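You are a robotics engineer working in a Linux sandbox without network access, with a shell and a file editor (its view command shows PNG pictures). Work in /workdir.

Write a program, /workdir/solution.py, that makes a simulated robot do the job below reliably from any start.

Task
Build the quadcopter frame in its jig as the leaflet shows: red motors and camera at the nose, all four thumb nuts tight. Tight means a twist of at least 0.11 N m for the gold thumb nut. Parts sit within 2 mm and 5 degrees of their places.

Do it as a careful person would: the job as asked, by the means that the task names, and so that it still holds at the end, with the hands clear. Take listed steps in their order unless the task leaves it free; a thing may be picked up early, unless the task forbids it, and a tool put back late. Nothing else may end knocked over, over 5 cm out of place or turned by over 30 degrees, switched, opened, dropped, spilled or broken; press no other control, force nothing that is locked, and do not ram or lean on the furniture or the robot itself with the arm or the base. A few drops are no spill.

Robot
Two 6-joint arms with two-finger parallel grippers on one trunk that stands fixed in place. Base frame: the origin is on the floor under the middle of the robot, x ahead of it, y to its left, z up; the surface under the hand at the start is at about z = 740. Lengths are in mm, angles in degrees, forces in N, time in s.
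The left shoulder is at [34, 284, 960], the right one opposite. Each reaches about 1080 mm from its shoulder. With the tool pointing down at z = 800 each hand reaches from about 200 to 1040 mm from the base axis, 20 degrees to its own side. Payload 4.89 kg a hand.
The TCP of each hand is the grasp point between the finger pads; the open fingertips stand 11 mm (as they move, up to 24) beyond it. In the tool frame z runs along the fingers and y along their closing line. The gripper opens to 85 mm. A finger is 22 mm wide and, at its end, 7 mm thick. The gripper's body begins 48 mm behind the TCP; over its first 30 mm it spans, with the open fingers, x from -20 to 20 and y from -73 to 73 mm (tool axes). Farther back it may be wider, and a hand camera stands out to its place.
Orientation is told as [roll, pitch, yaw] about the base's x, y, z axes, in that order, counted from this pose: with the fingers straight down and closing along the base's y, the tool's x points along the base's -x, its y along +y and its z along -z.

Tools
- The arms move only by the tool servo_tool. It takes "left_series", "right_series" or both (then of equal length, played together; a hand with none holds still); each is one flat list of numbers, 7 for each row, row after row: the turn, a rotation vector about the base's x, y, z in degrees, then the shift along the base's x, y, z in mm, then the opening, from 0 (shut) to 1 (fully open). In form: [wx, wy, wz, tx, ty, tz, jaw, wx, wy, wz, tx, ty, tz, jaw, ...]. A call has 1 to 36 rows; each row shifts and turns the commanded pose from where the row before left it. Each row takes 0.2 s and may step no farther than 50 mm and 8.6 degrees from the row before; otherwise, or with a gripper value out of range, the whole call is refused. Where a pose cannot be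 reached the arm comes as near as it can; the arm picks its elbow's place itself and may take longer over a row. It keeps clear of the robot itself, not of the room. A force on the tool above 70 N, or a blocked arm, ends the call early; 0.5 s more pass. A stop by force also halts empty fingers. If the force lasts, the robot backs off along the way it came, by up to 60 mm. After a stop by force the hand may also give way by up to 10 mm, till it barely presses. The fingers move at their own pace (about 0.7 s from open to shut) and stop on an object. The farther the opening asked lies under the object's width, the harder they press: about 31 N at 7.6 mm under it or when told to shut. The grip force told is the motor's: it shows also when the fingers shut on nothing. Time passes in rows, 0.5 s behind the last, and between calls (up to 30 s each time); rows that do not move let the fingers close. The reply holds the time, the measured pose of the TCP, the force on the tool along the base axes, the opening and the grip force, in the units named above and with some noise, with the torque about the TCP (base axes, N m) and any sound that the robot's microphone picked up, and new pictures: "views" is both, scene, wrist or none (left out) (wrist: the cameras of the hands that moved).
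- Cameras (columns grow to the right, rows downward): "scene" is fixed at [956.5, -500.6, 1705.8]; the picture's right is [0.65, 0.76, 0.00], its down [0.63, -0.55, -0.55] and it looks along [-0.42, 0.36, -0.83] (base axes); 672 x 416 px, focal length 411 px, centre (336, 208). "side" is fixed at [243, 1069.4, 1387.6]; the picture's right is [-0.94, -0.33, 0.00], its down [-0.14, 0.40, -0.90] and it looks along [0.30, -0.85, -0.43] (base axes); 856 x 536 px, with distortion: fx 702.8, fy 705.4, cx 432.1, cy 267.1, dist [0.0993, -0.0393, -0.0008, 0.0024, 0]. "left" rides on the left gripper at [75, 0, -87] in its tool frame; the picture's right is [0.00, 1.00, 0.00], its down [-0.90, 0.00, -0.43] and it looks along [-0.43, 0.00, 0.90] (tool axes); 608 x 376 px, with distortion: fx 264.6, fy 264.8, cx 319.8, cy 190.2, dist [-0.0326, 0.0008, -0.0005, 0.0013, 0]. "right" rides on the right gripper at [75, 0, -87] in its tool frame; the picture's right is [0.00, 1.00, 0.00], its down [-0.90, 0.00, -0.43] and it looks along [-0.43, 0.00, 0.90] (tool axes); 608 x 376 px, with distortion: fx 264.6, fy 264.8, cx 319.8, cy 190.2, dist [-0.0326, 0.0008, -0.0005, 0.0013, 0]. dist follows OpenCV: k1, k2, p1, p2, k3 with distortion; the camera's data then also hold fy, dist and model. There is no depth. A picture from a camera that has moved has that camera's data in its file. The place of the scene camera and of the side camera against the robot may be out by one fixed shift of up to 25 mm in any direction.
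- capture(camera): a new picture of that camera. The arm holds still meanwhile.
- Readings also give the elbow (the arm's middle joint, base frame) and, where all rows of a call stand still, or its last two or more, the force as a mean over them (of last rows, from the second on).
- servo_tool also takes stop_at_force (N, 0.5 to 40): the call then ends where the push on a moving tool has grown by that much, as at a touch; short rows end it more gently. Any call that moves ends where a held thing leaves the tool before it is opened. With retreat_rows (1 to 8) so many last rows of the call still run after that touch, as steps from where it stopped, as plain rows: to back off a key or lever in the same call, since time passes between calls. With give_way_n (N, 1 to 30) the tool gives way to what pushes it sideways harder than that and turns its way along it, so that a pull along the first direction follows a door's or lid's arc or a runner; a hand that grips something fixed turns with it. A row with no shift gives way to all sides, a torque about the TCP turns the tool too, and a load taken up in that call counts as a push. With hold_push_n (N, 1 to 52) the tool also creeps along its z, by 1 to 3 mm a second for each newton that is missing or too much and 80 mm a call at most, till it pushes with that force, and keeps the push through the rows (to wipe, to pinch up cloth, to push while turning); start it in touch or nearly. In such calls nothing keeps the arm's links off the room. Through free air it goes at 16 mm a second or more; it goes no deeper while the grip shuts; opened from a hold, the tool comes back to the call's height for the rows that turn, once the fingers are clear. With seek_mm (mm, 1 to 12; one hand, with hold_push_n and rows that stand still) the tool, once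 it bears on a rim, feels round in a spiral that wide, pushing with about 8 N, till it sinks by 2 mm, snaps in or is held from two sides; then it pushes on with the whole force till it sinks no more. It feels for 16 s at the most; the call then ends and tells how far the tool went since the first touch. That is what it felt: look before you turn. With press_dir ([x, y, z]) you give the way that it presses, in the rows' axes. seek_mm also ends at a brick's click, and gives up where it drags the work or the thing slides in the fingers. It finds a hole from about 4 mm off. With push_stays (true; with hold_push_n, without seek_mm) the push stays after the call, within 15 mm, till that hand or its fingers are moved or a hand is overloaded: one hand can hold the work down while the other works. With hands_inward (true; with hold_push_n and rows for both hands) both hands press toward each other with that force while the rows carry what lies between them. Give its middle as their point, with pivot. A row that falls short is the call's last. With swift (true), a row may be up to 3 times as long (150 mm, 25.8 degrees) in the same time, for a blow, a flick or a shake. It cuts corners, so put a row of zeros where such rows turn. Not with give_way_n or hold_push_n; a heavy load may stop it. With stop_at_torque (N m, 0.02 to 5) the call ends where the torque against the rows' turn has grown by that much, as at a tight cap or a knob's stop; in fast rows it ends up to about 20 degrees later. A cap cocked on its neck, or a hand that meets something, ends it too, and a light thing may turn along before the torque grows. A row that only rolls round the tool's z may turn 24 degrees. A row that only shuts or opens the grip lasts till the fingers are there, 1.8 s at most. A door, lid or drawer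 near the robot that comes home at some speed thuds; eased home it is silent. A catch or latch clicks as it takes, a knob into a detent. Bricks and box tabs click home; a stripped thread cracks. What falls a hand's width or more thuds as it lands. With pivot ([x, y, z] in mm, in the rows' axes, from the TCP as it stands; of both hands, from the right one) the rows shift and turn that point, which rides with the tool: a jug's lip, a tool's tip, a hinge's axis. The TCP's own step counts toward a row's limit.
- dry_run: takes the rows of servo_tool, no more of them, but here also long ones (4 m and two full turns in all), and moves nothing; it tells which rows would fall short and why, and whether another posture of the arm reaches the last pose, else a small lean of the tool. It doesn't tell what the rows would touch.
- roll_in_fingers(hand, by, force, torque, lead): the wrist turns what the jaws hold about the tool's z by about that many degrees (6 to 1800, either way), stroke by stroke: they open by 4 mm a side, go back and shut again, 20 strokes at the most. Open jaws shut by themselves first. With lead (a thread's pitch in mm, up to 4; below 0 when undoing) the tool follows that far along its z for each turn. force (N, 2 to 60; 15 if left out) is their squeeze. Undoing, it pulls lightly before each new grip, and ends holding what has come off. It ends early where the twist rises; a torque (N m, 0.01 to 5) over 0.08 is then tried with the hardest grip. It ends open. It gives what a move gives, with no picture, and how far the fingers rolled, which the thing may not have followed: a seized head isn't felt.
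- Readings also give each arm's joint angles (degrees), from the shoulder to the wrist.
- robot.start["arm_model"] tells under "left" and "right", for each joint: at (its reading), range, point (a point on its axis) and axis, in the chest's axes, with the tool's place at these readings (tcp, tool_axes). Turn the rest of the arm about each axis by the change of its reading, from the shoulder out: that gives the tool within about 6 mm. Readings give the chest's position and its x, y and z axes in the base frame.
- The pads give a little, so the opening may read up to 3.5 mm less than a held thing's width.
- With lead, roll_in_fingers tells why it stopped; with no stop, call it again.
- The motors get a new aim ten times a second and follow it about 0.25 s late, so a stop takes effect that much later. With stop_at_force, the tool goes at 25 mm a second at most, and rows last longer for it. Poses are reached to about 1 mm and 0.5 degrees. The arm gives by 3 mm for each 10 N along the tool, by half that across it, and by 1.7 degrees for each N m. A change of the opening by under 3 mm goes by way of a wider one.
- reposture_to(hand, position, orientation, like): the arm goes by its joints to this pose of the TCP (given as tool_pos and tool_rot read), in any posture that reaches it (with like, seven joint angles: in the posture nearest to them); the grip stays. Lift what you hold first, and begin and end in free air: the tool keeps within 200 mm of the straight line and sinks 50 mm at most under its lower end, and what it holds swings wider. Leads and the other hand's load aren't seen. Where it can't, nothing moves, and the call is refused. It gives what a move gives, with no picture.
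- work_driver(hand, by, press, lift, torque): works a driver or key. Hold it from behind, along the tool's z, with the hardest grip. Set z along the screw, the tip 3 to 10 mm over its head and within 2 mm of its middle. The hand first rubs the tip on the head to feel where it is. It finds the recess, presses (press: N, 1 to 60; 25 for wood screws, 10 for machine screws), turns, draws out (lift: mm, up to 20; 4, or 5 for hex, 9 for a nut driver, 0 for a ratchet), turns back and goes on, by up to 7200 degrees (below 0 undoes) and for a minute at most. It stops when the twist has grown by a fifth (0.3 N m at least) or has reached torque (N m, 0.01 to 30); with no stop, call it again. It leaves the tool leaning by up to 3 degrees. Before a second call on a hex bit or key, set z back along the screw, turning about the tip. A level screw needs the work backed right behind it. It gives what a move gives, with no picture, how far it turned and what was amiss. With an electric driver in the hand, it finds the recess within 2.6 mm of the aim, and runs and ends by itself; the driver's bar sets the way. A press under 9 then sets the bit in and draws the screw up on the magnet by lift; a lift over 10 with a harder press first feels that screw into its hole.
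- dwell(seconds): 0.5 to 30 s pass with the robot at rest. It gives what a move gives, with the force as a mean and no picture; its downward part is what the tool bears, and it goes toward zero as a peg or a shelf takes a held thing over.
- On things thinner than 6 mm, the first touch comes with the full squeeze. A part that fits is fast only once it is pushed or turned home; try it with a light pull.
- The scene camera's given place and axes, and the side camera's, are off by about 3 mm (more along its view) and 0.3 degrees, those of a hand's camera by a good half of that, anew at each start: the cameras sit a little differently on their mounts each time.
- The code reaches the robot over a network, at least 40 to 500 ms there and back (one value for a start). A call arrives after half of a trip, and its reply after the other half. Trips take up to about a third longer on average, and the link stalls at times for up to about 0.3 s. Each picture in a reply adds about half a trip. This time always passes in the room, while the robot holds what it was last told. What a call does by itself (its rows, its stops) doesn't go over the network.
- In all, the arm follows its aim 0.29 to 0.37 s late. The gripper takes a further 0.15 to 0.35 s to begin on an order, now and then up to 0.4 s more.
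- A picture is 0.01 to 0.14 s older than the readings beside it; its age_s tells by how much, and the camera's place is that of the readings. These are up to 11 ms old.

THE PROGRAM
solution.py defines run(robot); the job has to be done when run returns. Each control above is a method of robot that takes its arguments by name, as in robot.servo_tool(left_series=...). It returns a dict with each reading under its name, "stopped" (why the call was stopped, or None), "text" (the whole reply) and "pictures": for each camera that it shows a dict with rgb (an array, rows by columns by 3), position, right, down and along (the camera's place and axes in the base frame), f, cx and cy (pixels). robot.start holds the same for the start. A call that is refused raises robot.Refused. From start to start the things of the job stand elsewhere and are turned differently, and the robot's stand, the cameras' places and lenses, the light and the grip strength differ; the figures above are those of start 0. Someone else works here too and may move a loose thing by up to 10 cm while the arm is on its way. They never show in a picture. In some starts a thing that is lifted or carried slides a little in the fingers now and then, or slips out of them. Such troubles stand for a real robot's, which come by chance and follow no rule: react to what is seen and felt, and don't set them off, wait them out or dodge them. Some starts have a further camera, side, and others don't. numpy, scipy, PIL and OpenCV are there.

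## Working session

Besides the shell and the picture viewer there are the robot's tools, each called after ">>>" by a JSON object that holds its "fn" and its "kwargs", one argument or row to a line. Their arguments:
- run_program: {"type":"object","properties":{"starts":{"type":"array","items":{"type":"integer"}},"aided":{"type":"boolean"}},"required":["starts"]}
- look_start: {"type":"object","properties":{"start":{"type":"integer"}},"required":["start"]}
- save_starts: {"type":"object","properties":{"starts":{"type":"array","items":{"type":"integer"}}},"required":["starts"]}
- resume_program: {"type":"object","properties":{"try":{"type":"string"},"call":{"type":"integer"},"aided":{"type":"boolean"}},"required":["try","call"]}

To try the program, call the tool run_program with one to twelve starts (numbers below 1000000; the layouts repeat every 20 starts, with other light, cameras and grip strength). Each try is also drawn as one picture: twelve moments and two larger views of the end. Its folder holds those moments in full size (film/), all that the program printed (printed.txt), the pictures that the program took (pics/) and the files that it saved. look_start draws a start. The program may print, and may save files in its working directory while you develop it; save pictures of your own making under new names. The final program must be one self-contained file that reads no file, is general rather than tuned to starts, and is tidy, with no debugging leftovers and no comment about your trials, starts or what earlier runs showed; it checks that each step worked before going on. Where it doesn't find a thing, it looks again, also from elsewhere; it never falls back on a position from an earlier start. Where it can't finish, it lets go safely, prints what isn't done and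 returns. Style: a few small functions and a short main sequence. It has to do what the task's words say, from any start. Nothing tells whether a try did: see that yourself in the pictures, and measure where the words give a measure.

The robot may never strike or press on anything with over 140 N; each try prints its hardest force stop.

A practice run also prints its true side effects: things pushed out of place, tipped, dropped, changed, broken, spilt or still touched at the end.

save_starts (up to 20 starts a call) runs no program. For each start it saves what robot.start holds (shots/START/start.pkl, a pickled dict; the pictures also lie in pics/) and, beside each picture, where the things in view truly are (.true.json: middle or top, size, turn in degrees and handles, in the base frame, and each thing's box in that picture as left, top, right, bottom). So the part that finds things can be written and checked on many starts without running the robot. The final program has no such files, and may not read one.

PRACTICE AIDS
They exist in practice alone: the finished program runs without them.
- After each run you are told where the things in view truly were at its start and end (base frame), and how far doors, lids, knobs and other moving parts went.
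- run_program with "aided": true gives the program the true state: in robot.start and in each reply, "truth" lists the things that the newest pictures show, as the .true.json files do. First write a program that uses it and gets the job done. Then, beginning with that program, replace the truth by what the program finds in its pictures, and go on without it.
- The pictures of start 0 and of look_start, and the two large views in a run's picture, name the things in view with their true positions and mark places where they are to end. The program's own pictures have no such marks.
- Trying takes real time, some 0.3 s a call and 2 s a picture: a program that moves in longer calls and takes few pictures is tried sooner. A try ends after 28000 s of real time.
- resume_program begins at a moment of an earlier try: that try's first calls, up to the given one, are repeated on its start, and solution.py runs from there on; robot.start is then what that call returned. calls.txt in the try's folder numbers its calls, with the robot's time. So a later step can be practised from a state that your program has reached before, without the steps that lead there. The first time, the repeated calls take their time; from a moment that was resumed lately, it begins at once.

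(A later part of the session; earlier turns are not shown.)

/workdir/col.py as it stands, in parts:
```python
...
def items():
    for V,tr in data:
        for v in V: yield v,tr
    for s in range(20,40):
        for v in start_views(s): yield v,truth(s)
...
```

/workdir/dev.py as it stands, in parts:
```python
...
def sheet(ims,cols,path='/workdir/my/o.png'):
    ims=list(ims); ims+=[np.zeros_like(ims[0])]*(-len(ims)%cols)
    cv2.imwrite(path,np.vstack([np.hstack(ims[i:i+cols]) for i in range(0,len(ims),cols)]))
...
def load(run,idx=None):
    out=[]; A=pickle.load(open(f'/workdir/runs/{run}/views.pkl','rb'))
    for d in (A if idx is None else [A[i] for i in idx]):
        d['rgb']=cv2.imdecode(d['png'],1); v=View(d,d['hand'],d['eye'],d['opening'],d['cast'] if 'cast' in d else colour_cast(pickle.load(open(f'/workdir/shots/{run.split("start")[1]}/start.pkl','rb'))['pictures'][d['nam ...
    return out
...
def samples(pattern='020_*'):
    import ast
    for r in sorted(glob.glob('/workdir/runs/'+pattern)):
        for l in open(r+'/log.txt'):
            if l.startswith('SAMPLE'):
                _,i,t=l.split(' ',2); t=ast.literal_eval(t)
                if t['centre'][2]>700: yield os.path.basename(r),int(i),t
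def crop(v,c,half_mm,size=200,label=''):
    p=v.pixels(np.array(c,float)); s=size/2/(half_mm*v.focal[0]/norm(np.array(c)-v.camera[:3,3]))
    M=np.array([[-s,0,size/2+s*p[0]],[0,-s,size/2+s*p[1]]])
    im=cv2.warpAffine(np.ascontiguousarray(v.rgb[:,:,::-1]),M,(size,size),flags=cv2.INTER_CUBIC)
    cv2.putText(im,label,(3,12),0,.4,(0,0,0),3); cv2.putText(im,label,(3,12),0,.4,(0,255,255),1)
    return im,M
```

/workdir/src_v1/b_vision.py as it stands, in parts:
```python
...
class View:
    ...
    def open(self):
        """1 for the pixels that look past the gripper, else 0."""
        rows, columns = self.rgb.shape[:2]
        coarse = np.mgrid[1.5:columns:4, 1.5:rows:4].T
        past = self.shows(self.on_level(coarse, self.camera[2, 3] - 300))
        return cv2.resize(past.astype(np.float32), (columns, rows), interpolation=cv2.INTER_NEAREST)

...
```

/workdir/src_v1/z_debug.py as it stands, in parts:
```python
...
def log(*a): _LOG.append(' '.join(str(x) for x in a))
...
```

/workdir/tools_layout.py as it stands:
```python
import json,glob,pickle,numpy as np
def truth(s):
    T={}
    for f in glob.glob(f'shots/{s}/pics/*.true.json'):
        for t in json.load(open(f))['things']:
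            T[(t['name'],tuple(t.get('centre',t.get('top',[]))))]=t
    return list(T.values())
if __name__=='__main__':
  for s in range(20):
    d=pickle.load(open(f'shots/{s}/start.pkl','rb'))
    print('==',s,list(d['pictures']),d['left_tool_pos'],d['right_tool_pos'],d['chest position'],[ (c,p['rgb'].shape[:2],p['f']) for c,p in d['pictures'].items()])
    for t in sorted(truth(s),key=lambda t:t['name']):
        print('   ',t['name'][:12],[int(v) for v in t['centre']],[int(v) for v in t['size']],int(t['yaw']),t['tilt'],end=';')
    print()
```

```bash
cd /workdir && cat src/e_bench.py src/f_work.py src/z_debug.py
```

```text
# ---------------------------------------------------------------- the bench

CARRY_HEIGHT = TABLE + 108
SURVEY_HEIGHT = TABLE + 320
SURVEY_SPOTS = [(-130, 300), (10, 340), (140, 300)]
FURTHER_SPOTS = [(70, 150), (-60, 60), (-170, 150), (-80, 470), (190, 430)]
CALIBRATION_POSES = [flat(z=110, yaw=yaw) @ pose((25 + 1.3 * lean, aside, 0), (0, lean, 0))
                     for yaw, lean, aside in ((-125, 0, -70), (-75, -20, -70), (-25, 0, 70),
                                              (25, 0, -70), (75, -20, 70), (125, 0, 70))]


def hidden_by(view, points, spot):
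    """Whether the spot is pictured within the outline of these points."""
    outline = cv2.convexHull(view.pixels(points).astype(np.float32))
    return cv2.pointPolygonTest(outline, tuple(view.pixels(spot)), False) > 0


class Bench:
    """What is known of the jig, the leaflet and the parts, and the hands' ways among them."""

    def __init__(self, robot):
        self.hands = {1: Hand(robot, "left"), -1: Hand(robot, "right")}
        self.jig = self.leaflet = None
        self.loose, self.fitted = [], []

    def before_leaflet(self, where):
        """The pose drawn toward the robot till the hand can turn and pass the leaflet."""
        if self.leaflet is None or where[2, 3] > SURVEY_HEIGHT - 10:
            return where
        excess = max((inv(self.leaflet) @ where)[0, 3] + 75, 0)
        return pose(-excess * self.leaflet[:3, 0]) @ where

    def travel(self, hand, goal):
        """Moves a hand up, across and down to the goal. A load that leans is carried higher."""
        leans = hand.load and max(tilt_of(hand.aim), tilt_of(goal)) > 10
        z = max(hand.aim[2, 3], goal[2, 3], CARRY_HEIGHT + (90 if leans else 0))
        start, end = at_height(hand.aim, z), at_height(goal, z)
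        hand.go(start, self.before_leaflet(start), self.before_leaflet(end), end, goal,
                step=20 if hand.load else 40)

    def park(self, hand):
        goal = flat(400, 470 * hand.side, SURVEY_HEIGHT)
        if apart(hand.aim, goal) > 10:
            self.travel(hand, goal)

    def hand_on(self, side):
        """The hand of that side, with the other one out of its way."""
        self.park(self.hands[-side])
        return self.hands[side]

    def side_of(self, where):
        return 1 if where[1, 3] > self.jig[1, 3] else -1

    def look_from(self, hand, where):
        hand.jaw = FULL_OPENING
        self.travel(hand, where)
        return hand.look()

    def find_jig(self, hand):
        area = (250, -550), (1100, 550)
        for x, y in ((520, 0), (680, 100), (420, -100), (600, -200)):
            view = self.look_from(hand, flat(x, y, SURVEY_HEIGHT))
            for _ in range(3):
                board = largest_patch(view, WOOD, TABLE + 10, *area)
                if cv2.contourArea(board) < 8000:
                    break
                x, y = cv2.minAreaRect(board)[0]
                view = self.look_from(hand, flat(x - 20, y, SURVEY_HEIGHT))
                jig = jig_in(view, largest_patch(view, WOOD, TABLE + 10, *area))
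                if jig is not None:
                    return jig
        raise Trouble("the jig was not found")

    def find_leaflet(self, hand):
        for x, y in ((60, 0), (100, 100), (100, -100), (0, 0)):
            spot = (*(self.jig[:2, 3] + (x, y)), SURVEY_HEIGHT)
            leaflet = leaflet_in(self.look_from(hand, pose(spot, (0, -20, 0))), self.jig)
            if leaflet is not None:
                return leaflet
        raise Trouble("the leaflet, which the hands must avoid, was not found")

    def feel_height(self, hand):
        """The table's height, from a light touch on the jig's board."""
        hand.jaw = 20
        board = self.jig @ flat(0, 95 * hand.side, 10)
        self.travel(hand, flat(z=46) @ board)
        height = hand.feel(board, 14)
        if not hand.stopped:
            raise Trouble("the jig's board was not felt")
        return height - 10

    def calibrate(self, hand):
        """Finds the camera's true pose on the hand, and the jig's exact pose."""
        self.travel(hand, self.jig @ CALIBRATION_POSES[0])
        hand.set_jaw(FULL_OPENING)
        views = []
        for where in CALIBRATION_POSES:
            hand.go(self.jig @ where)
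            views.append(hand.look())

        def place(values):
            hand.eye = hand.told_eye @ pose(values[:3], values[3:6])
            for view in views:
                view.eye = hand.eye
            return self.jig @ flat(values[6], values[7], 0, values[8])

        spread = (5, 5, 5, 0.5, 0.5, 0.5, 9, 9, 5)
        hand.jig = place(fit_edges(views, JIG, place, spread, (12, 9, 6, 3, 2, 2)))
        log("CAL", fmt(hand.jig), fmt(inv(hand.told_eye) @ hand.eye), [round(view.support(JIG, hand.jig), 2) for view in views])
        if np.mean([view.support(JIG, hand.jig) for view in views]) < 0.7:
            raise Trouble(f"the {hand.name} camera could not be calibrated on the jig")
        self.jig = hand.jig

    def survey(self):
        for hand in self.hands.values():
            hand.go(at_height(hand.aim, max(hand.aim[2, 3], SURVEY_HEIGHT)))
        hand = self.hand_on(-1)
        self.jig = self.find_jig(hand)
        self.leaflet = self.find_leaflet(hand)
        self.jig = at_height(self.jig, self.feel_height(hand))
        for side in (-1, 1):
            self.calibrate(self.hand_on(side))
            for x, y in SURVEY_SPOTS:
                self.scan(self.jig[:2, 3] + (x, y * side))

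    def scan(self, spot):
        """Looks down from above a spot, and notes the loose parts in view."""
        where = flat(*spot, SURVEY_HEIGHT)
        hand = self.hand_on(self.side_of(where))
        hand.go(at_height(hand.aim, SURVEY_HEIGHT), step=40)
        view = self.look_from(hand, where)
        for kind in KINDS:
            for part in self.sightings(view, kind):
                self.note(part)

    def ground_at(self, point):
        """The height of the mat or of the jig's board."""
        on_board = np.abs(apply(inv(self.jig), point)[:2]).max() < 137
        return self.jig[2, 3] + 10 * on_board

    def sightings(self, view, kind):
        """The loose parts of a kind that a view shows. The deck may lie on its rest."""
        known = [LEAFLET.points(self.leaflet)] + [part.points() for part in self.fitted
                                                  if part.kind is kind or kind is THUMB_NUT]
        for spot in patches(view, kind.colour, kind.mark_radius, TABLE + kind.mark[2]):
            x, y = spot[:2] - self.jig[:2, 3]
            if not (-260 < x < 430 and abs(y) < 620) or any(hidden_by(view, k, spot) for k in known):
                continue
            fits = []
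            for rest in (14, 0) if kind is TOP_DECK else (0,):
                mark = view.on_level(view.pixels(spot), self.ground_at(spot) + rest + kind.mark[2])
                fits.append(best_fit(view, kind, likely_poses(view, kind, mark)))
            part = max(fits, key=lambda fit: fit.support)
            if part.support > 0.65 and view.shows(part.points()).mean() > 0.85:
                yield part

    def note(self, part):
        """Lists a part, unless a better sighting is listed in the same place."""
        def rank(one):
            return one.kind is not THUMB_NUT, one.support

        def covers(one, other):
            return norm((np.vstack([one.points(), one.mark()]) - other.mark())[:, :2], axis=1).min() < 11

        rivals = [other for other in self.loose if covers(other, part) or covers(part, other)]
        if all(rank(part) > rank(other) for other in rivals):
            self.loose = [other for other in self.loose if other not in rivals] + [part]

    def find(self, kind, side, last_seen):
        """A loose part of this kind, best from that side; looks around for one that went missing."""
        spots = [self.jig[:2, 3] + (x, y * half) for half in (side, -side)
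                 for x, y in SURVEY_SPOTS + FURTHER_SPOTS]
        if last_seen is not None:
            self.scan(last_seen[:2] - (40, 0))
        while not (parts := [part for part in self.loose if part.kind is kind]):
            if not spots:
                raise Lost(f"no loose {kind.name} was found")
            self.scan(spots.pop(0))
        return max(parts, key=lambda part: part.support + 0.2 * (self.side_of(part.where) == side))

    def obstacles(self):
        """Points on the jig, the leaflet and the listed parts."""
        return np.vstack([JIG.points(self.jig), LEAFLET.points(self.leaflet)]
                         + [part.points() for part in self.loose + self.fitted])


# ---------------------------------------------------------------- the work

STUD_TOP = 66.0
JAW_ROOM = 14.0
NUT_HEIGHT = 12.0
SNUG = 0.07
TIGHT = (0.155, 0.14, 0.13, 0.12, 0.12)
FLAT_SIDED = (RED_ARM, BLUE_ARM, FLIGHT_STACK, TOP_DECK)
PROBES = [(0, 0), (0, 0)] + [(radius * np.cos(angle), radius * np.sin(angle))
                             for radius in (1.3, 2.5) for angle in np.radians((0, 180, 60, 240, 120, 300))]


def seat_for(hand, kind, seat, held):
    """The hand's pose that puts a held part in its seat, with the wrist turned least."""
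    poses = [hand.jig @ seat @ flat(yaw=turn) @ inv(held) for turn in kind.turns]
    return min(poses, key=lambda where: abs(hand.wrist(where)))


def choose_grip(bench, hand, part, seat):
    """The grip that keeps best clear of other things and within the wrist's range."""
    obstacles = bench.obstacles()

    def merit(grip):
        wrists = [abs(hand.wrist(where))
                  for where in (part.where @ grip, seat_for(hand, part.kind, seat, inv(grip)))]
        room = clearance(part.where @ grip, part.kind.width + JAW_ROOM, obstacles)
        return (min(room, 8) + 0.3 * min(room, 25) - 0.02 * wrists[0] - 0.01 * wrists[1]
                - 4 * (wrists[0] > hand.wrist_limit) - 100 * (wrists[1] > hand.wrist_limit - 3))

    grip = max(part.kind.grips, key=merit)
    log("GRIP", part.kind.name, fmt(part.where), fmt(grip), "room", clearance(part.where @ grip, part.kind.width + JAW_ROOM, obstacles))
    return grip


def within_wrist(hand, where):
    wrist = hand.wrist(where)
    return where @ flat(yaw=np.clip(wrist, -hand.wrist_limit, hand.wrist_limit) - wrist)


def look_again(hand, part, within):
    """The part measured anew from close by."""
    shifts = (0, -8, 8, -16, 16, -24, 24) if part.kind.shape is ARM else (0, -4, 4)
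    seen = best_fit(hand.look(), part.kind, [part.where @ flat(x) for x in shifts])
    log("SEEN", fmt(inv(part.where) @ seen.where), round(seen.support, 2))
    if seen.support < 0.55 or apart(seen.where, part.where) > within:
        raise Trouble(f"the {part.kind.name} is not where it was seen")
    return seen


def pick(bench, hand, part, seat):
    kind, grip = part.kind, choose_grip(bench, hand, part, seat)
    hand.jaw = kind.width + JAW_ROOM
    bench.travel(hand, flat(z=55) @ within_wrist(hand, part.where @ grip))
    part = look_again(hand, part, 10)
    hand.go(flat(z=36) @ within_wrist(hand, part.where @ grip), step=6)
    hand.ease(flat(z=26) @ within_wrist(hand, part.where @ grip))
    if not hand.creep(flat(z=5) @ within_wrist(hand, part.where @ grip), 3, 5):
        raise Trouble(f"the fingers met something beside the {kind.name}")
    part = look_again(hand, part, 4)
    hand.creep(within_wrist(hand, part.where @ grip), 1, 4)
    hand.set_jaw(0)
    hand.load = Part(kind, inv(hand.pose) @ part.where)
    log("HELD0", fmt(hand.load.where @ grip))
    if kind in FLAT_SIDED:
        hand.load.where = flat(yaw=-yaw_of(hand.load.where @ grip)) @ hand.load.where
    hand.load.where[1, 3] = 0
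    hand.go(flat(z=15) @ hand.aim, step=5)
    check_load(hand)


def check_load(hand):
    """Measures how the part lies in the fingers."""
    kind, held = hand.load.kind, hand.load.where
    if abs(hand.opening - kind.width) > 4:
        hand.load = None
        raise Trouble(f"the {kind.name} is not in the fingers")
    view = hand.look()
    firm = best_fit(view, kind, [view.hand @ held], (3, 3, 0.02, 0.02, 0.02, 0.05 if kind in FLAT_SIDED else 2))
    free = best_fit(view, kind, [view.hand @ held], (5, 5, 5, 5, 5, 5))
    log("HELD", fmt(inv(view.hand) @ firm.where @ inv(held)), round(firm.support, 2), "free", fmt(inv(view.hand) @ free.where @ inv(held)), round(free.support, 2))
    if firm.support < 0.5:
        raise Trouble(f"the {kind.name} has slid in the fingers")
    hand.load = Part(kind, inv(view.hand) @ firm.where)


def push_for(kind):
    """The most force for a held part. An arm is held far from its hole and would tip."""
    return 3.5 if kind.shape is ARM else 8


def enter(hand, above):
    """Feels the held part onto the studs' tips; `above` is the hand's pose as it reaches them."""
    depth = 1.1 if hand.load.kind is THUMB_NUT else 3
    for probe in PROBES:
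        aim = flat(*probe) @ above
        hand.ease(flat(z=2) @ aim)
        hand.creep(flat(z=-4.5) @ aim, 0.6, push_for(hand.load.kind))
        log("ENTER", np.array(probe), (hand.pose - above)[:3, 3], hand.force)
        if hand.pose[2, 3] < above[2, 3] - depth:
            return
        hand.go(at_height(hand.aim, above[2, 3] + 3), step=2)
    raise Trouble(f"the {hand.load.kind.name} did not go onto the studs")


def slide_home(hand, goal):
    """Slides the held part down the studs, and feels around where it catches on a pin."""
    for probe in PROBES[1:]:
        aim = flat(*0.6 * np.array(probe)) @ goal
        if any(probe):
            hand.go(flat(z=3) @ hand.aim, step=1.5)
            hand.ease(at_height(aim, hand.aim[2, 3] - 1))
        if hand.aim[2, 3] > goal[2, 3] + 9:
            hand.creep(flat(z=8) @ aim, 2, push_for(hand.load.kind))
        if hand.aim[2, 3] < goal[2, 3] + 9:
            hand.creep(flat(z=-2) @ aim, 0.8, push_for(hand.load.kind))
        log("HOME", np.array(probe), (hand.pose - goal)[:3, 3], hand.force)
        if hand.pose[2, 3] < goal[2, 3] + 1.3:
            return
    raise Trouble(f"the {hand.load.kind.name} did not slide down to its seat")


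def let_go(hand):
    hand.set_jaw(max(hand.jaw, min(hand.opening + 10, FULL_OPENING)))
    hand.load = None
    hand.go(flat(z=12) @ hand.aim, step=4)
    hand.go(flat(z=45) @ hand.aim)


def run_down(hand):
    """Turns the held nut down its stud till it is snug."""
    hand.load = None
    for _ in range(5):
        hand.roll(1800, SNUG)
        if hand.stopped:
            return


def tighten(bench, nut):
    """Feels that a nut is down on the deck, and turns it till it bears the twist."""
    hand = bench.hand_on(bench.side_of(nut.where))
    nut.where = hand.neutral(nut.where[:3, 3], nut.where[:3, 2]) @ flat(yaw=90)
    hand.jaw = 4
    bench.travel(hand, flat(z=20) @ nut.where @ THUMB_NUT.grips[0])
    top = flat(z=NUT_HEIGHT) @ nut.where
    height = hand.feel(top, 4)
    log("NUT TOP", height - top[2, 3])
    hand.go(flat(z=8) @ hand.aim, step=4)
    if abs(height - top[2, 3]) > 1.5:
        raise Trouble("a thumb nut is not down on the deck")
    hand.set_jaw(THUMB_NUT.width + 9)
    grip = look_again(hand, nut, 4).where @ THUMB_NUT.grips[0]
    hand.ease(flat(z=11) @ grip)
    hand.creep(grip, 1, 4)
    tight = any(hand.roll(180, torque) for torque in TIGHT)
    let_go(hand)
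    if not tight:
        raise Trouble("a thumb nut did not get tight")


def install(bench, hand, seat):
    kind, rise = hand.load.kind, flat(z=STUD_TOP - seat[2, 3])
    bench.travel(hand, flat(z=12) @ rise @ seat_for(hand, kind, seat, hand.load.where))
    check_load(hand)
    goal = seat_for(hand, kind, seat, hand.load.where)
    enter(hand, rise @ goal)
    if kind is THUMB_NUT:
        run_down(hand)
    else:
        slide_home(hand, flat(*(hand.aim - goal)[:2, 3]) @ goal)
    let_go(hand)
    view = hand.look()
    part = best_fit(view, kind, [hand.jig @ seat])
    free = best_fit(view, kind, [hand.jig @ seat], (5,) * 6)
    log("PLACED", kind.name, fmt(inv(hand.jig @ seat) @ part.where), round(part.support, 2), "free", fmt(inv(hand.jig @ seat) @ free.where), round(free.support, 2))
    bench.fitted.append(Part(kind, hand.jig @ seat))


def fit_part(bench, kind, seat):
    last_seen = None
    for _ in range(4):
        part = bench.find(kind, bench.side_of(bench.jig @ seat), last_seen)
        bench.loose.remove(part)
        hand = bench.hand_on(bench.side_of(part.where @ kind.grips[0]))
        try:
            pick(bench, hand, part, seat)
            install(bench, hand, seat)
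            return
        except Trouble as trouble:
            print(f"Trying again: {trouble}.")
            log("TROUBLE", trouble)
            hand.look()
            if hand.load and hand.opening > 5:
                raise
            last_seen = hand.pose[:3, 3]
            let_go(hand)
    raise Trouble(f"the {kind.name} could not be fitted")


STEPS = [(RED_ARM, flat(-38, 20, 23, 130)), (BLUE_ARM, flat(38, 20, 23, 50)),
         (RED_ARM, flat(-38, -20, 23, -130)), (BLUE_ARM, flat(38, -20, 23, -50)),
         (FLIGHT_STACK, flat(0, 0, 29)),
         (CAMERA, flat(-38, 0, 31, 180)), (TAIL, flat(38, 0, 31)),
         (TOP_DECK, flat(0, 0, 57.5)),
         *[(THUMB_NUT, flat(x, y, 60)) for x, y in ((38, -20), (-38, -20), (38, 20), (-38, 20))]]


def run(robot):
    bench = Bench(robot)
    bench.survey()
    log("LOOSE", len(bench.loose), [f"{part.kind.name[:4]} {part.support:.2f}" for part in bench.loose])
    for kind, seat in STEPS:
        fit_part(bench, kind, seat)
    for part in bench.fitted[::-1]:
        if part.kind is THUMB_NUT:
            tighten(bench, part)
    for hand in bench.hands.values():
        bench.park(hand)


import pickle as _pk, time as _tm, traceback as _tb
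np.set_printoptions(precision=2,suppress=True,linewidth=200)
_LOG=[]; _VIEWS=[]; _N=[0]
def fmt(T): return np.r_[T[:3,3],Rotation.from_matrix(T[:3,:3]).as_euler('xyz',degrees=True)]
def log(*a): _LOG.append(' '.join(str(x) for x in a))
class _Spy:
    def __init__(s,r): s._r=r; s.start=r.start; s.Refused=r.Refused; s.truth=r.start.get('truth')
    def __getattr__(s,k):
        f=getattr(s._r,k)
        def g(**kw):
            r=f(**kw); _N[0]+=1
            if r.get('truth'): s.truth=r['truth']
            if k!='capture':
                h='left' if ('left_series' in kw or kw.get('hand')=='left') else 'right'
                ser=kw.get(h+'_series'); o={a:b for a,b in kw.items() if 'series' not in a}
                known=('stopped','text','t','pictures','truth','chest position','chest axes')
                ex={a:b for a,b in r.items() if a not in known and not a.startswith(('left_','right_','left joints','right joints'))}
                d=np.array(ser).reshape(-1,7) if ser else None
                log(f"  #{_N[0]} {r['t']} {h[0]} {k[:5]}",'' if d is None else f"n{len(d)} d{d[:,3:6].sum(0)} j{d[-1,6]*85:.0f}",o or '','->',r[h+'_tool_pos'],r[h+'_tool_rot'],'F',r[h+'_ft_force'],'M',r[h+'_wrist_torque'],'w',r[h+'_width'],r[h+'_grasp_force'],(r['stopped'] or '')[:90],{a:b for a,b in ex.items() if not a.startswith('stopped')} or '')
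            return r
        return g
_look=Hand.look
def _spy_look(s,*a,**k):
    v=_look(s,*a,**k); v.index=len(_VIEWS)
    _VIEWS.append(dict(call=_N[0],name=s.name,cast=s.cast,hand=v.hand,eye=v.eye,opening=v.opening,f=v.focal[0],fy=v.focal[1],cx=v.centre[0],cy=v.centre[1],dist=v.dist,png=cv2.imencode('.png',v.rgb)[1],truth=s.robot.truth))
    log(f'  #{_N[0]} view {v.index}'); return v
Hand.look=_spy_look
_run=run
def run(robot):
    t=_tm.process_time()
    try: _run(_Spy(robot))
    except Exception: log(_tb.format_exc()); print(_tb.format_exc()[-900:])
    finally:
        log('cpu',_tm.process_time()-t)
        open('log.txt','w').write('\n'.join(_LOG)+'\n'); _pk.dump(_VIEWS,open('views.pkl','wb'))
```

```bash
cd /workdir && cat dev.py ed.py lg.sh lc.sh t7.py t8.py x_drop.py t5.py
```

```text
import glob,pickle,os
os.environ['OMP_NUM_THREADS']='1'; os.environ['OPENBLAS_NUM_THREADS']='1'
for f in sorted(glob.glob('/workdir/src/[a-y]_*.py')): exec(compile(open(f).read(),f,'exec'))
np.set_printoptions(precision=2,suppress=True,linewidth=170)
def fmt(T): return np.r_[T[:3,3],Rotation.from_matrix(T[:3,:3]).as_euler('xyz',degrees=True)]
def draw(v,shape,T,size=470,pad=14,label=''):
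    pts,px,n=v.outline(shape,T); off=v.edges_near(px,n,2)
    if not len(px): return np.zeros((size,size,3),np.uint8)
    lo,hi=px.min(0)-pad,px.max(0)+pad; s=size/max(hi-lo); c=(lo+hi)/2
    M=np.array([[-s,0,size/2+s*c[0]],[0,-s,size/2+s*c[1]]])
    im=cv2.warpAffine(np.ascontiguousarray(v.rgb[:,:,::-1]),M,(size,size),flags=cv2.INTER_CUBIC)
    for p,o in zip(px@M[:,:2].T+M[:,2],off): cv2.circle(im,(int(p[0]*16),int(p[1]*16)),16,(0,255,0) if abs(o)<1 else (255,0,255),-1,cv2.LINE_AA,4)
    cv2.putText(im,label,(3,14),0,.5,(0,0,0),3); cv2.putText(im,label,(3,14),0,.5,(0,255,255),1)
    return im
def sheet(ims,cols,path='/workdir/my/o.png'):
    ims=list(ims); ims+=[np.zeros_like(ims[0])]*(-len(ims)%cols)
    cv2.imwrite(path,np.vstack([np.hstack(ims[i:i+cols]) for i in range(0,len(ims),cols)]))
import json
def myframe(t):
    c=t['centre']; n=t['name']; T=flat(c[0],c[1],t['foot_top_z'][0],t['yaw'])
    if 'arm' in n: return T@flat(-62.5),ARM
    if 'stack' in n: return T@flat(yaw=90),STACK
    if 'deck' in n: return T@flat(yaw=90),DECK
    if 'camera' in n: return T@flat(0,10.5,0,-90),CAMERA_MOUNT
    if 'tail' in n: return T@flat(0,-12,0,90),TAIL_MOUNT
    if 'nut' in n: return T,NUT
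    if 'bottom' in n: return T@flat(0,0,-20,90),JIG
    return T,None
def load(run,idx=None):
    out=[]; A=pickle.load(open(f'/workdir/runs/{run}/views.pkl','rb'))
    for d in (A if idx is None else [A[i] for i in idx]):
        d['rgb']=cv2.imdecode(d['png'],1); v=View(d,d['hand'],d['eye'],d['opening'],d['cast'] if 'cast' in d else colour_cast(pickle.load(open(f'/workdir/shots/{run.split("start")[1]}/start.pkl','rb'))['pictures'][d['name']]['rgb'])); v.name,v.truth,v.call=d['name'],d['truth'],d['call']; out.append(v)
    return out
def raw(v,label=''):
    im=np.ascontiguousarray(v.rgb[::-1,::-1,::-1]); cv2.putText(im,label,(3,14),0,.5,(0,0,0),3); cv2.putText(im,label,(3,14),0,.5,(0,255,255),1); return im
def survey_set():
    from tools_layout import truth
    for r in sorted(glob.glob('/workdir/runs/00[78]_start*'),key=lambda r:int(r.split('start')[1])):
        s=int(r.split('start')[1]); V=load(os.path.basename(r)); tr=truth(s)
        if not any('leaf' in t['name'] for t in tr): tr+=[t for v in V for t in v.truth if 'leaf' in t['name']][:1]
        yield s,V,tr
def start_views(s):
    d=pickle.load(open(f'/workdir/shots/{s}/start.pkl','rb')); out=[]
    for n in ('left','right'):
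        p=d['pictures'][n]; H=pose(d[n+'_tool_pos'],d[n+'_tool_rot']); v=View(p,H,inv(H)@camera_pose(p),85,colour_cast(p['rgb'])); v.name=n; out.append(v)
    return out
def samples(pattern='020_*'):
    import ast
    for r in sorted(glob.glob('/workdir/runs/'+pattern)):
        for l in open(r+'/log.txt'):
            if l.startswith('SAMPLE'):
                _,i,t=l.split(' ',2); t=ast.literal_eval(t)
                if t['centre'][2]>700: yield os.path.basename(r),int(i),t
def crop(v,c,half_mm,size=200,label=''):
    p=v.pixels(np.array(c,float)); s=size/2/(half_mm*v.focal[0]/norm(np.array(c)-v.camera[:3,3]))
    M=np.array([[-s,0,size/2+s*p[0]],[0,-s,size/2+s*p[1]]])
    im=cv2.warpAffine(np.ascontiguousarray(v.rgb[:,:,::-1]),M,(size,size),flags=cv2.INTER_CUBIC)
    cv2.putText(im,label,(3,12),0,.4,(0,0,0),3); cv2.putText(im,label,(3,12),0,.4,(0,255,255),1)
    return im,M
def sub(path,*pairs):
    p='/workdir/src/'+path; s=open(p).read()
    for a,b in zip(pairs[::2],pairs[1::2]):
        assert s.count(a)==1,(path,a,s.count(a))
        s=s.replace(a,b)
    open(p,'w').write(s)
def between(path,a,b,new):
    p='/workdir/src/'+path; s=open(p).read(); i=s.index(a); j=s.index(b,i+1) if b else len(s)
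    open(p,'w').write(s[:i]+new+s[j:])
#!/bin/bash
# lg.sh run : the capitalised log lines
grep -v '^  #' /workdir/runs/$1/log.txt | sed 's/np.float64//g; s/  */ /g' | cut -c1-${2:-200}
#!/bin/bash
# lc.sh run from to : the calls
awk -v a=$2 -v b=$3 '/^  #/{n=substr($1,2)+0} n>=a&&n<=b' /workdir/runs/$1/log.txt | sed "s/np.float64//g; s/  */ /g; s/'stop_at_force': //; s/, / /g; s/ servo//" | cut -c1-${4:-190}
from dev import *
import time,sys
CARBON={ARM:9.6,STACK:2.1,DECK:2.3}
def kind_of(n): return [k for k in KINDS if k.name.split()[-2] in n and k.name.split()[0] in n][0]
def likeness_maps(view,kind):
    brightness=view.opponent[...,0]
    dark=np.clip(2.4-3*brightness/np.median(brightness[view.open>0]),0,1)*(kind.shape in CARBON)
    col=kind.colour.mask(view)
    m=np.dstack([np.maximum(dark,0.8*col),np.maximum(col,0.4*dark)])
    m[view.open==0]=0.5
    return cv2.GaussianBlur(m,(0,0),1)+cv2.GaussianBlur(m,(0,0),4)*0.3
def tumbled_poses(views,kind,spot,N=500,rounds=70):
    rng=np.random.default_rng(0)
    pts=kind.shape.corners[::len(kind.shape.corners)//70+1]
    cls=(pts[:,2]>CARBON.get(kind.shape,-1)).astype(int)
    w=np.eye(2)[cls]; w/=np.maximum(w.sum(0),1)
    pts=pts-kind.mark; size=norm(pts,axis=1).max()
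    maps=[likeness_maps(v,kind) for v in views]
    def score(R,p):
        P=np.einsum('nij,mj->nmi',R.as_matrix(),pts)+p[:,None]
        s=sum((sample(m,v.pixels(P))*w).sum((1,2)) for m,v in zip(maps,views))
        return s/len(views)-0.05*np.maximum(TABLE-1-P[...,2].min(1),0)
    R=Rotation.random(12*N,rng); p=spot+rng.normal(0,4,(12*N,3)); s=score(R,p)
    o=np.argsort(-s)[:N]; R,p,s=R[o],p[o],s[o]
    lever=np.array([norm(np.delete(pts,i,1),axis=1).max() for i in range(3)])
    for sig in np.geomspace(0.3,0.03,rounds)*kind.mark_radius:
        R2=R*Rotation.from_rotvec(rng.normal(0,sig,(N,3))/lever); p2=p+rng.normal(0,sig/2,(N,3))*(1,1,2)
        s2=score(R2,p2); b=s2>s
        if b.any(): R[b],p[b],s[b]=R2[b],p2[b],s2[b]
    out=[]
    for i in np.argsort(-s):
        T=pose(p[i],R[i].as_rotvec(degrees=True))@pose(np.negative(kind.mark))
        if all(norm(turn_of(inv(U@flat(yaw=t))@T))>25 for U,_ in out for t in kind.turns): out.append((T,s[i]))
        if len(out)==8: break
    return out
def refine(views,kind,T):
    M=pose(kind.mark)
    def place(v): return T@M@pose(v[:3],v[3:])@inv(M)
    W=place(fit_edges(views,kind.shape,place,(5,5,5,10,10,10),(5,4,3,2,2)))
    return W,np.mean([v.support(kind.shape,W) for v in views])
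def dots(v,kind,T,c,h,size,label):
    im,M=crop(v,c,h,size,label); pts,px,n=v.outline(kind.shape,T); off=v.edges_near(px,n,2)
    for p,o in zip(px@M[:,:2].T+M[:,2],off): cv2.circle(im,(int(p[0]*16),int(p[1]*16)),10,(255,255,0) if abs(o)<1 else (255,0,255),-1,cv2.LINE_AA,4)
    return im
def locate(views,kind,near):
    x,y,z=np.mgrid[-70:71:3,-70:71:3,0:80:3]; G=np.stack([x+near[0],y+near[1],z+TABLE],-1).astype(float)
    V=sum(sample(kind.colour.mask(v),v.pixels(G.reshape(len(G),-1,3))) for v in views).reshape(x.shape)
    from scipy.ndimage import gaussian_filter as gf
    V=gf(V**2,kind.mark_radius/6)*np.exp(-(x*x+y*y)/2/120**2)
    return G[np.unravel_index(V.argmax(),V.shape)]
if __name__=='__main__':
  ims=[]
  for r,i,t in sorted(samples(),key=lambda s:s[2]['name'].split()[-1]):
    if len(sys.argv)>1 and not any(a in t['name'] for a in sys.argv[1:]): continue
    V=load(r,range(i+1,i+5)); k=kind_of(t['name']); h={'arm':80,'plate':60,'mount':38,'deck':60,'nut':13}[t['name'].split()[-1]]
    t0=time.time(); C=tumbled_poses(V,k,locate(V,k,t['centre'])); t1=time.time()
    F=sorted([(*refine(V,k,T),s,j) for j,(T,s) in enumerate(C)],key=lambda f:-f[1])
    mid=(k.shape.corners.min(0)+k.shape.corners.max(0))/2
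    print(r[9:],i,k.name[:6],t['tilt'],t['yaw'],'|',' '.join(f"[{j}] {s:.2f} {su:.2f} t{tilt_of(T):.0f} y{yaw_of(T):.0f};" for T,su,s,j in F[:3]),np.round(apply(F[0][0],mid)-t['centre']),f"{t1-t0:.0f}+{time.time()-t1:.0f}s")
    ims.append(dots(V[1],k,F[0][0],t['centre'],h,200,f"{r[9:]}.{i} t{t['tilt']} {tilt_of(F[0][0]):.0f}"))
  sheet(ims,8)
from dev import *
from t7 import kind_of,refine,dots,locate,CARBON
import time,sys
EW=float(os.environ.get('EW',2))
def likeness_maps(view,kind):
    brightness=view.opponent[...,0]
    dark=np.clip(2.4-3*brightness/np.median(brightness[view.open>0]),0,1)*(kind.shape in CARBON)
    col=kind.colour.mask(view)
    m=np.dstack([np.maximum(dark,col)*view.open,view.edge_field])
    return cv2.GaussianBlur(m,(0,0),0.7)+cv2.GaussianBlur(m,(0,0),3)
def tumbled_poses(views,kind,spot,N=300,rounds=80):
    rng=np.random.default_rng(0)
    pick=rng.choice(len(kind.shape.corners),80,replace=False)
    pts=kind.shape.corners[pick]-kind.mark; along=np.tile(kind.shape.rims[:,[3,2,4]]*(-1,1,0),(2,1))[pick]
    both=np.vstack([pts,pts+along])
    maps=[likeness_maps(v,kind) for v in views]
    def score(R,p):
        P=(both@R.as_matrix().transpose(0,2,1)+p[:,None]); s=0
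        for m,v in zip(maps,views):
            a,b=np.split(v.pixels(P),2,axis=1); q=sample(m,a); d=unit(b-a)@(1,-1j)
            s=s+(q[...,0]-EW*(q[...,1:]@(1,1j)*d*d).real).mean(1)
        return s/len(views)-0.05*np.maximum(TABLE-1-P[...,2].min(1),0)
    R=Rotation.random(20*N,rng); p=spot+rng.normal(0,kind.mark_radius/6,(20*N,3)); s=score(R,p)
    o=np.argsort(-s)[:N]; R,p,s=R[o],p[o],s[o]
    lever=np.array([norm(np.delete(pts,i,1),axis=1).max() for i in range(3)])
    for sig in np.geomspace(0.3,0.04,rounds)*kind.mark_radius:
        R2=R*Rotation.from_rotvec(rng.normal(0,sig,(N,3))/lever); p2=p+rng.normal(0,sig/2,(N,3))*(1,1,2)
        s2=score(R2,p2); b=s2>s
        if b.any(): R[b],p[b],s[b]=R2[b],p2[b],s2[b]
    out=[]; RV=R.as_rotvec(degrees=True)
    for i in np.argsort(-s):
        T=pose(p[i],RV[i])@pose(np.negative(kind.mark))
        if all(unlike(U@flat(yaw=t),T)>20 for U,_ in out for t in kind.turns): out.append((T,s[i]))
        if len(out)==6: break
    return out
if __name__=='__main__':
  ims=[]
  for r,i,t in sorted(samples(),key=lambda s:s[2]['name'].split()[-1]):
    if len(sys.argv)>1 and not any(a in t['name'] for a in sys.argv[1:]): continue
    V=load(r,range(i+1,i+5)); k=kind_of(t['name']); h={'arm':80,'plate':60,'mount':38,'deck':60,'nut':13}[t['name'].split()[-1]]
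    t0=time.time(); C=tumbled_poses(V,k,locate(V,k,t['centre'])); t1=time.time()
    F=sorted([(*refine(V,k,T),s,j) for j,(T,s) in enumerate(C)],key=lambda f:-f[1]-0.05*(tilt_of(f[0])<60))
    e=abs(tilt_of(F[0][0])-t['tilt']); e=min(e,abs(180-tilt_of(F[0][0])-t['tilt'])) if k is THUMB_NUT else e
    print('BAD' if e>6 else '   ',r[9:],i,k.name[:6],t['tilt'],'|',' '.join(f"[{j}] {s:.2f} {su:.2f} t{tilt_of(T):.0f};" for T,su,s,j in F[:2]),f"{t1-t0:.0f}+{time.time()-t1:.0f}s")
    ims.append(dots(V[1],k,F[0][0],t['centre'],h,200,f"{r[9:]}.{i} t{t['tilt']} {tilt_of(F[0][0]):.0f}"))
  sheet(ims,8)


def ring(bench, hand, spot):
    for yaw in (-135, -45, 45, 135):
        where = hand.neutral(np.r_[spot[:2], CARRY_HEIGHT], np.array([0, 0, 1.])) @ flat(yaw=yaw) @ flat(-25)
        bench.look_from(hand, bench.before_leaflet(where))

def run(robot):
    bench = Bench(robot)
    bench.survey()
    rng = np.random.default_rng(int(bench.jig[0, 3] * 1000))
    for number, (kind, seat) in enumerate(STEPS):
        part = bench.find(kind, bench.side_of(bench.jig @ seat), None)
        bench.loose.remove(part)
        hand = bench.hand_on(bench.side_of(part.where @ kind.grips[0]))
        try:
            if not hand.reaches(part.where @ kind.grips[0]): continue
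            pick(bench, hand, part, seat)
            if number in (0, 3):
                install(bench, hand, seat); continue
            goal = at_height(seat_for(hand, kind, seat, hand.load.where), CARRY_HEIGHT)
            hand.go(at_height(hand.aim, CARRY_HEIGHT), step=20)
            hand.go(bench.before_leaflet(hand.aim), step=20)
            way = hand.path(hand.aim, goal, 20)
            cut = int(rng.uniform(0.1, 0.95) * len(way))
            if rng.random() < 0.55:
                hand.play(way[:cut])
                here = hand.aim
                axis = rng.uniform(0, 6.3)
                hand.go(bench.before_leaflet(flat(z=30) @ here), flat(-30, 0, 45) @ bench.before_leaflet(here) @ pose(turn=np.array((rng.choice([-1, 1]), 0, 0) if kind.shape is ARM else (np.cos(axis), np.sin(axis), 0)) * 35))
                hand.set_jaw(kind.width + 15); log("DROP tilted")
            else:
                rows, aim = [], hand.aim
                way = (way + [way[-1]] * 3)[:cut + 4]
                hand.play(way[:-20]); way = way[-20:]; aim = hand.aim
                for i, g in enumerate(way):
                    rows += [*turn_of(g @ inv(aim)), *(g - aim)[:3, 3], (kind.width + 8) / 85 if i >= len(way) - 4 else 0]; aim = g
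                hand.read(robot.servo_tool(**{hand.name + "_series": [float(x) for x in rows]})); hand.aim = hand.pose; log("DROP level")
        except Trouble as t:
            log("TROUBLE", t); hand.set_jaw(kind.width + 15)
        hand.load = None
        at = hand.pose[:3, 3]
        old = [t for d in _VIEWS[::-1] for t in d['truth']]
        bench.look_from(hand, flat(at[0] - 40, at[1], SURVEY_HEIGHT))
        new = [t for t in robot.truth if kind.name.split()[-2] in t['name'] and kind.name.split()[0] in t['name'] and not any(o['name'] == t['name'] and norm(np.subtract(o['centre'], t['centre'])) < 4 for o in old)]
        if new:
            log("SAMPLE", len(_VIEWS) - 1, new[0])
            ring(bench, hand, np.array(new[0]['centre']))
        else:
            log("NOSAMPLE", kind.name)
from dev import *
import sys
for r in sys.argv[1:]:
    A=pickle.load(open(f'/workdir/runs/{r}/views.pkl','rb')); print('==',r); last=None
    for i,d in enumerate(A):
        for t in d['truth']:
            if t['name'].split()[-1] in('arm','plate','mount','deck','nut') and 'bottom' not in t['name']:
                l=apply(inv(d['hand']),t['centre'])
                w={'arm':13,'plate':40,'mount':54,'deck':54,'nut':15}[t['name'].split()[-1]]
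                if norm(l[:2])<20 and abs(l[2]+15)<25 and abs(d['opening']-w)<3:
                    if last!=t['name']: print('\n'+t['name'][:9],end=': ')
                    last=t['name']; print(f"v{i} x{l[0]:.1f} z{l[2]:.1f} t{t['tilt']}",end=' | ')
    print()
```

View /workdir/start0/pics/000_scene.png

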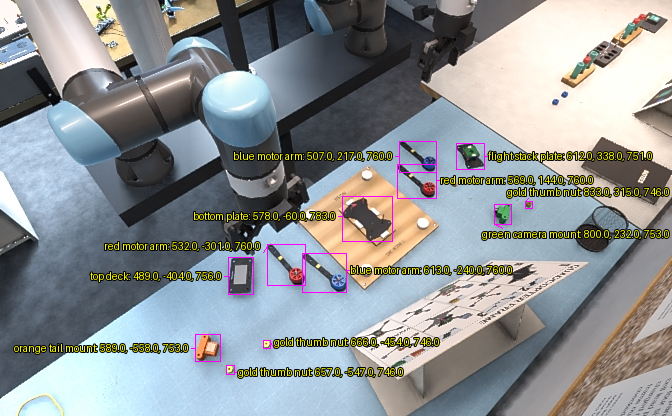

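View /workdir/start0/pics/000_side.png

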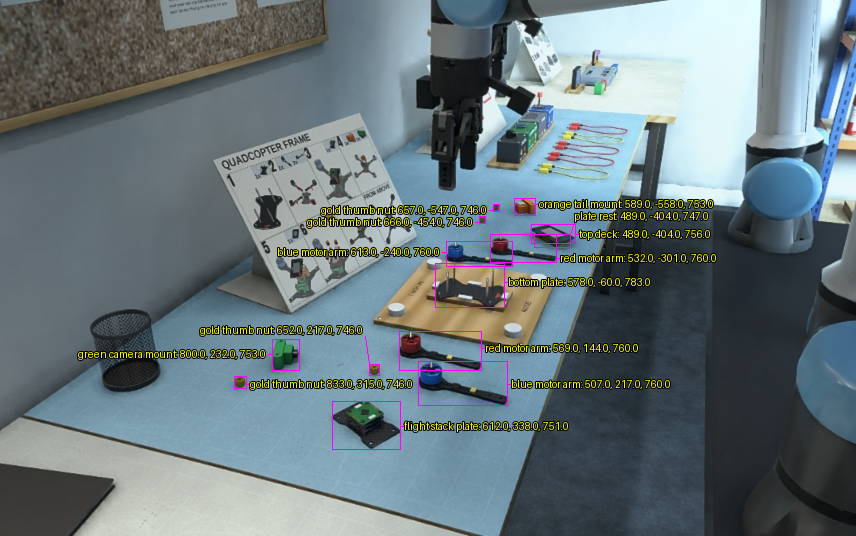

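```bash
cd /workdir && cat > t9.py <<'E'
from dev import *
import re,collections
D=collections.defaultdict(list)
for r in sorted(glob.glob('runs/01[89]_*')):
    k=None
    for l in open(r+'/log.txt'):
        if l.startswith('GRIP'): k=re.match(r'GRIP ([a-z ]+)',l)[1].split()[-2:]; k=' '.join(k); n=0
        if l.startswith('HELD '):
            v=[float(x) for x in re.findall(r'-?\d+\.\d*',l)]; n+=1
            D[k].append((r[5:],n,v))
for k,L in D.items():
    A=np.array([v for _,_,v in L]); med=np.median(A,0); mad=np.median(abs(A-med),0)*1.5
    print(k,len(A),'\n  med',med,'\n  sd ',mad)
    for (r,n,v) in L:
        v=np.array(v)
        if abs(v[9]-med[9])>2.2 or abs(v[11]-med[11])>2.5 and 'nut' not in k or v[6]<0.55: print('   ',r,n,v)
from tools_layout import truth
for s in range(20):
    tr=truth(s); j=[t for t in tr if 'bottom' in t['name']][0]['centre']
    oth=[(t['name'][:8],int(t['centre'][0]-j[0]),int(t['centre'][1]-j[1])) for t in tr if t['name'].split()[-1] not in('arm','plate','mount','deck','nut','rest','leaflet') and 'leaf' not in t['name'] and 'jig' not in t['name']]
    print(s,j[:2],'far seat',[int(np.hypot(j[0]+75-34,j[1]-65*sd-284*sd)) for sd in(1,-1)],oth)
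E
python3 t9.py
```

```text
motor arm 108 
  med [ 0.03  0.03  0.    0.    0.    0.    0.89  0.67  0.09 -1.46 -0.21  1.   -0.08  0.9 ] 
  sd  [0.23 0.12 0.   0.   0.   0.01 0.05 0.45 0.26 0.33 0.7  1.46 0.28 0.06]
    018_start0 2 [-0.12 -0.04 -0.    0.    0.   -0.    0.78  0.27 -0.15 -1.64  0.34 -1.74  0.05  0.85]
    018_start3 2 [-0.05  0.05 -0.   -0.    0.    0.    0.81 -0.01  0.36 -0.8  -1.08 -1.6  -0.07  0.83]
    018_start4 2 [-0.09 -0.   -0.    0.    0.   -0.01  0.89 -0.19  0.22 -0.52 -1.32 -1.54 -0.45  0.9 ]
    019_start12 1 [ 0.4  -0.03 -0.   -0.    0.    0.    0.79 -0.48  0.12  0.3   0.1  -3.97  0.47  0.79]
    019_start12 2 [-0.07  0.05 -0.    0.    0.   -0.    0.83  0.09  0.07 -0.8  -0.2  -1.88 -0.12  0.83]
flight stack 15 
  med [-0.01  0.02  0.    0.    0.    0.    0.87  1.    0.02 -1.19  0.    2.36 -0.05  0.92] 
  sd  [0.17 0.06 0.   0.   0.   0.   0.08 0.21 0.17 0.26 0.17 0.7  0.15 0.03]
    019_start12 1 [-0.8   0.16 -0.    0.   -0.    0.    0.5   0.86  0.14 -4.07 -0.3   1.89 -0.2   0.93]
camera mount 14 
  med [ 0.13  0.1   0.    0.    0.   -0.06  0.82  1.27  0.07 -0.84 -0.18  2.67 -0.19  0.82] 
  sd  [0.25 0.17 0.   0.   0.   0.15 0.14 1.5  0.29 0.83 0.51 1.88 0.41 0.09]
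    018_start0 1 [ 0.29  0.18 -0.    0.    0.   -0.38  0.89  0.53  0.17 -0.35  0.15 -0.14 -0.27  0.91]
    018_start0 2 [-0.04  0.38  0.   -0.   -0.   -0.22  0.9   0.07  0.51 -0.24 -0.76 -0.72 -0.71  0.92]
    018_start1 1 [ 0.08  0.32 -0.   -0.   -0.   -0.    0.83  0.42  0.3  -0.51 -0.26 -0.17 -0.17  0.87]
    018_start1 2 [-0.    0.09 -0.   -0.   -0.    0.05  0.81  0.23  0.13 -0.39 -0.53 -0.27 -0.21  0.82]
    018_start2 1 [-0.01  0.31 -0.   -0.   -0.   -0.27  0.72  0.15  0.39 -0.51 -0.49 -1.02 -0.55  0.82]
    018_start2 2 [-0.11 -0.11  0.    0.   -0.    0.12  0.69 -0.23  0.01 -0.02 -0.4  -0.86 -0.35  0.74]
    019_start10 2 [ 1.26  0.11  0.    0.    0.   -0.14  0.51  2.23 -0.29 -1.21  0.56  3.39  0.45  0.77]
    019_start7 2 [ 1.43  0.04 -0.    0.   -0.   -0.09  0.47  1.11 -0.74  0.33  1.59  3.26  1.39  0.78]
tail mount 12 
  med [-0.06  0.08  0.    0.    0.   -0.02  0.84  1.79 -0.02 -1.43  0.09  2.28 -0.05  0.84] 
  sd  [0.26 0.12 0.   0.   0.   0.08 0.09 1.98 0.24 1.17 0.43 3.1  0.36 0.06]
    018_start0 2 [-0.06 -0.34 -0.    0.    0.   -0.1   0.64  3.14 -0.55 -2.26  0.58  4.78  0.36  0.79]
    018_start2 2 [ 0.14  0.08  0.   -0.    0.    0.03  0.76 -0.82 -0.17  2.41  0.4  -0.01 -0.41  0.73]
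top deck 12 
  med [ 0.05  0.04  0.    0.    0.   -0.01  0.92  0.14 -0.01 -0.2   0.13  0.69 -0.04  0.92] 
  sd  [0.17 0.04 0.   0.   0.   0.01 0.04 0.2  0.08 0.21 0.15 0.29 0.05 0.04]
thumb nut 48 
  med [ 0.01  0.04  0.    0.    0.    0.    0.9   1.56  0.05 -1.18 -0.1   1.75  0.    0.93] 
  sd  [0.15 0.06 0.   0.   0.   0.   0.05 0.87 0.4  0.71 0.98 1.24 0.01 0.06]
0 [578.0, -60.0] far seat [741, 683] []
1 [678.0, -60.0] far seat [827, 774] []
2 [628.0, 40.0] far seat [736, 773] []
3 [728.0, -10.0] far seat [848, 840] []
4 [728.0, -110.0] far seat [895, 805] []
5 [678.0, -10.0] far seat [803, 794] []
6 [578.0, -110.0] far seat [770, 663] []
7 [578.0, -160.0] far seat [801, 647] []
8 [728.0, -110.0] far seat [895, 805] []
9 [728.0, -160.0] far seat [922, 791] []
10 [528.0, -160.0] far seat [763, 599] [('glue bot', 435, -400)]
11 [678.0, -10.0] far seat [803, 794] []
12 [578.0, -160.0] far seat [801, 647] []
13 [728.0, 40.0] far seat [828, 861] []
14 [628.0, -160.0] far seat [840, 695] []
15 [628.0, -10.0] far seat [759, 749] [('pen pot', 425, 410)]
16 [628.0, -10.0] far seat [759, 749] []
17 [728.0, -60.0] far seat [871, 821] []
18 [578.0, -60.0] far seat [741, 683] []
19 [678.0, -10.0] far seat [803, 794] []
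```

```bash
cd /workdir && cat > t10.py <<'E'
from dev import *
ims=[]
for r,i,t in sorted(samples(),key=lambda s:s[2]['tilt']):
    if 'nut' not in t['name']: continue
    V=load(r,range(i+1,i+5))
    ims+=[crop(v,t['centre'],12,150,f"{r[9:]}.{i} t{t['tilt']} z{t['centre'][2]:.0f}")[0] for v in V]
sheet(ims,8)
E
python3 t10.py
```

```text
(no output)
```

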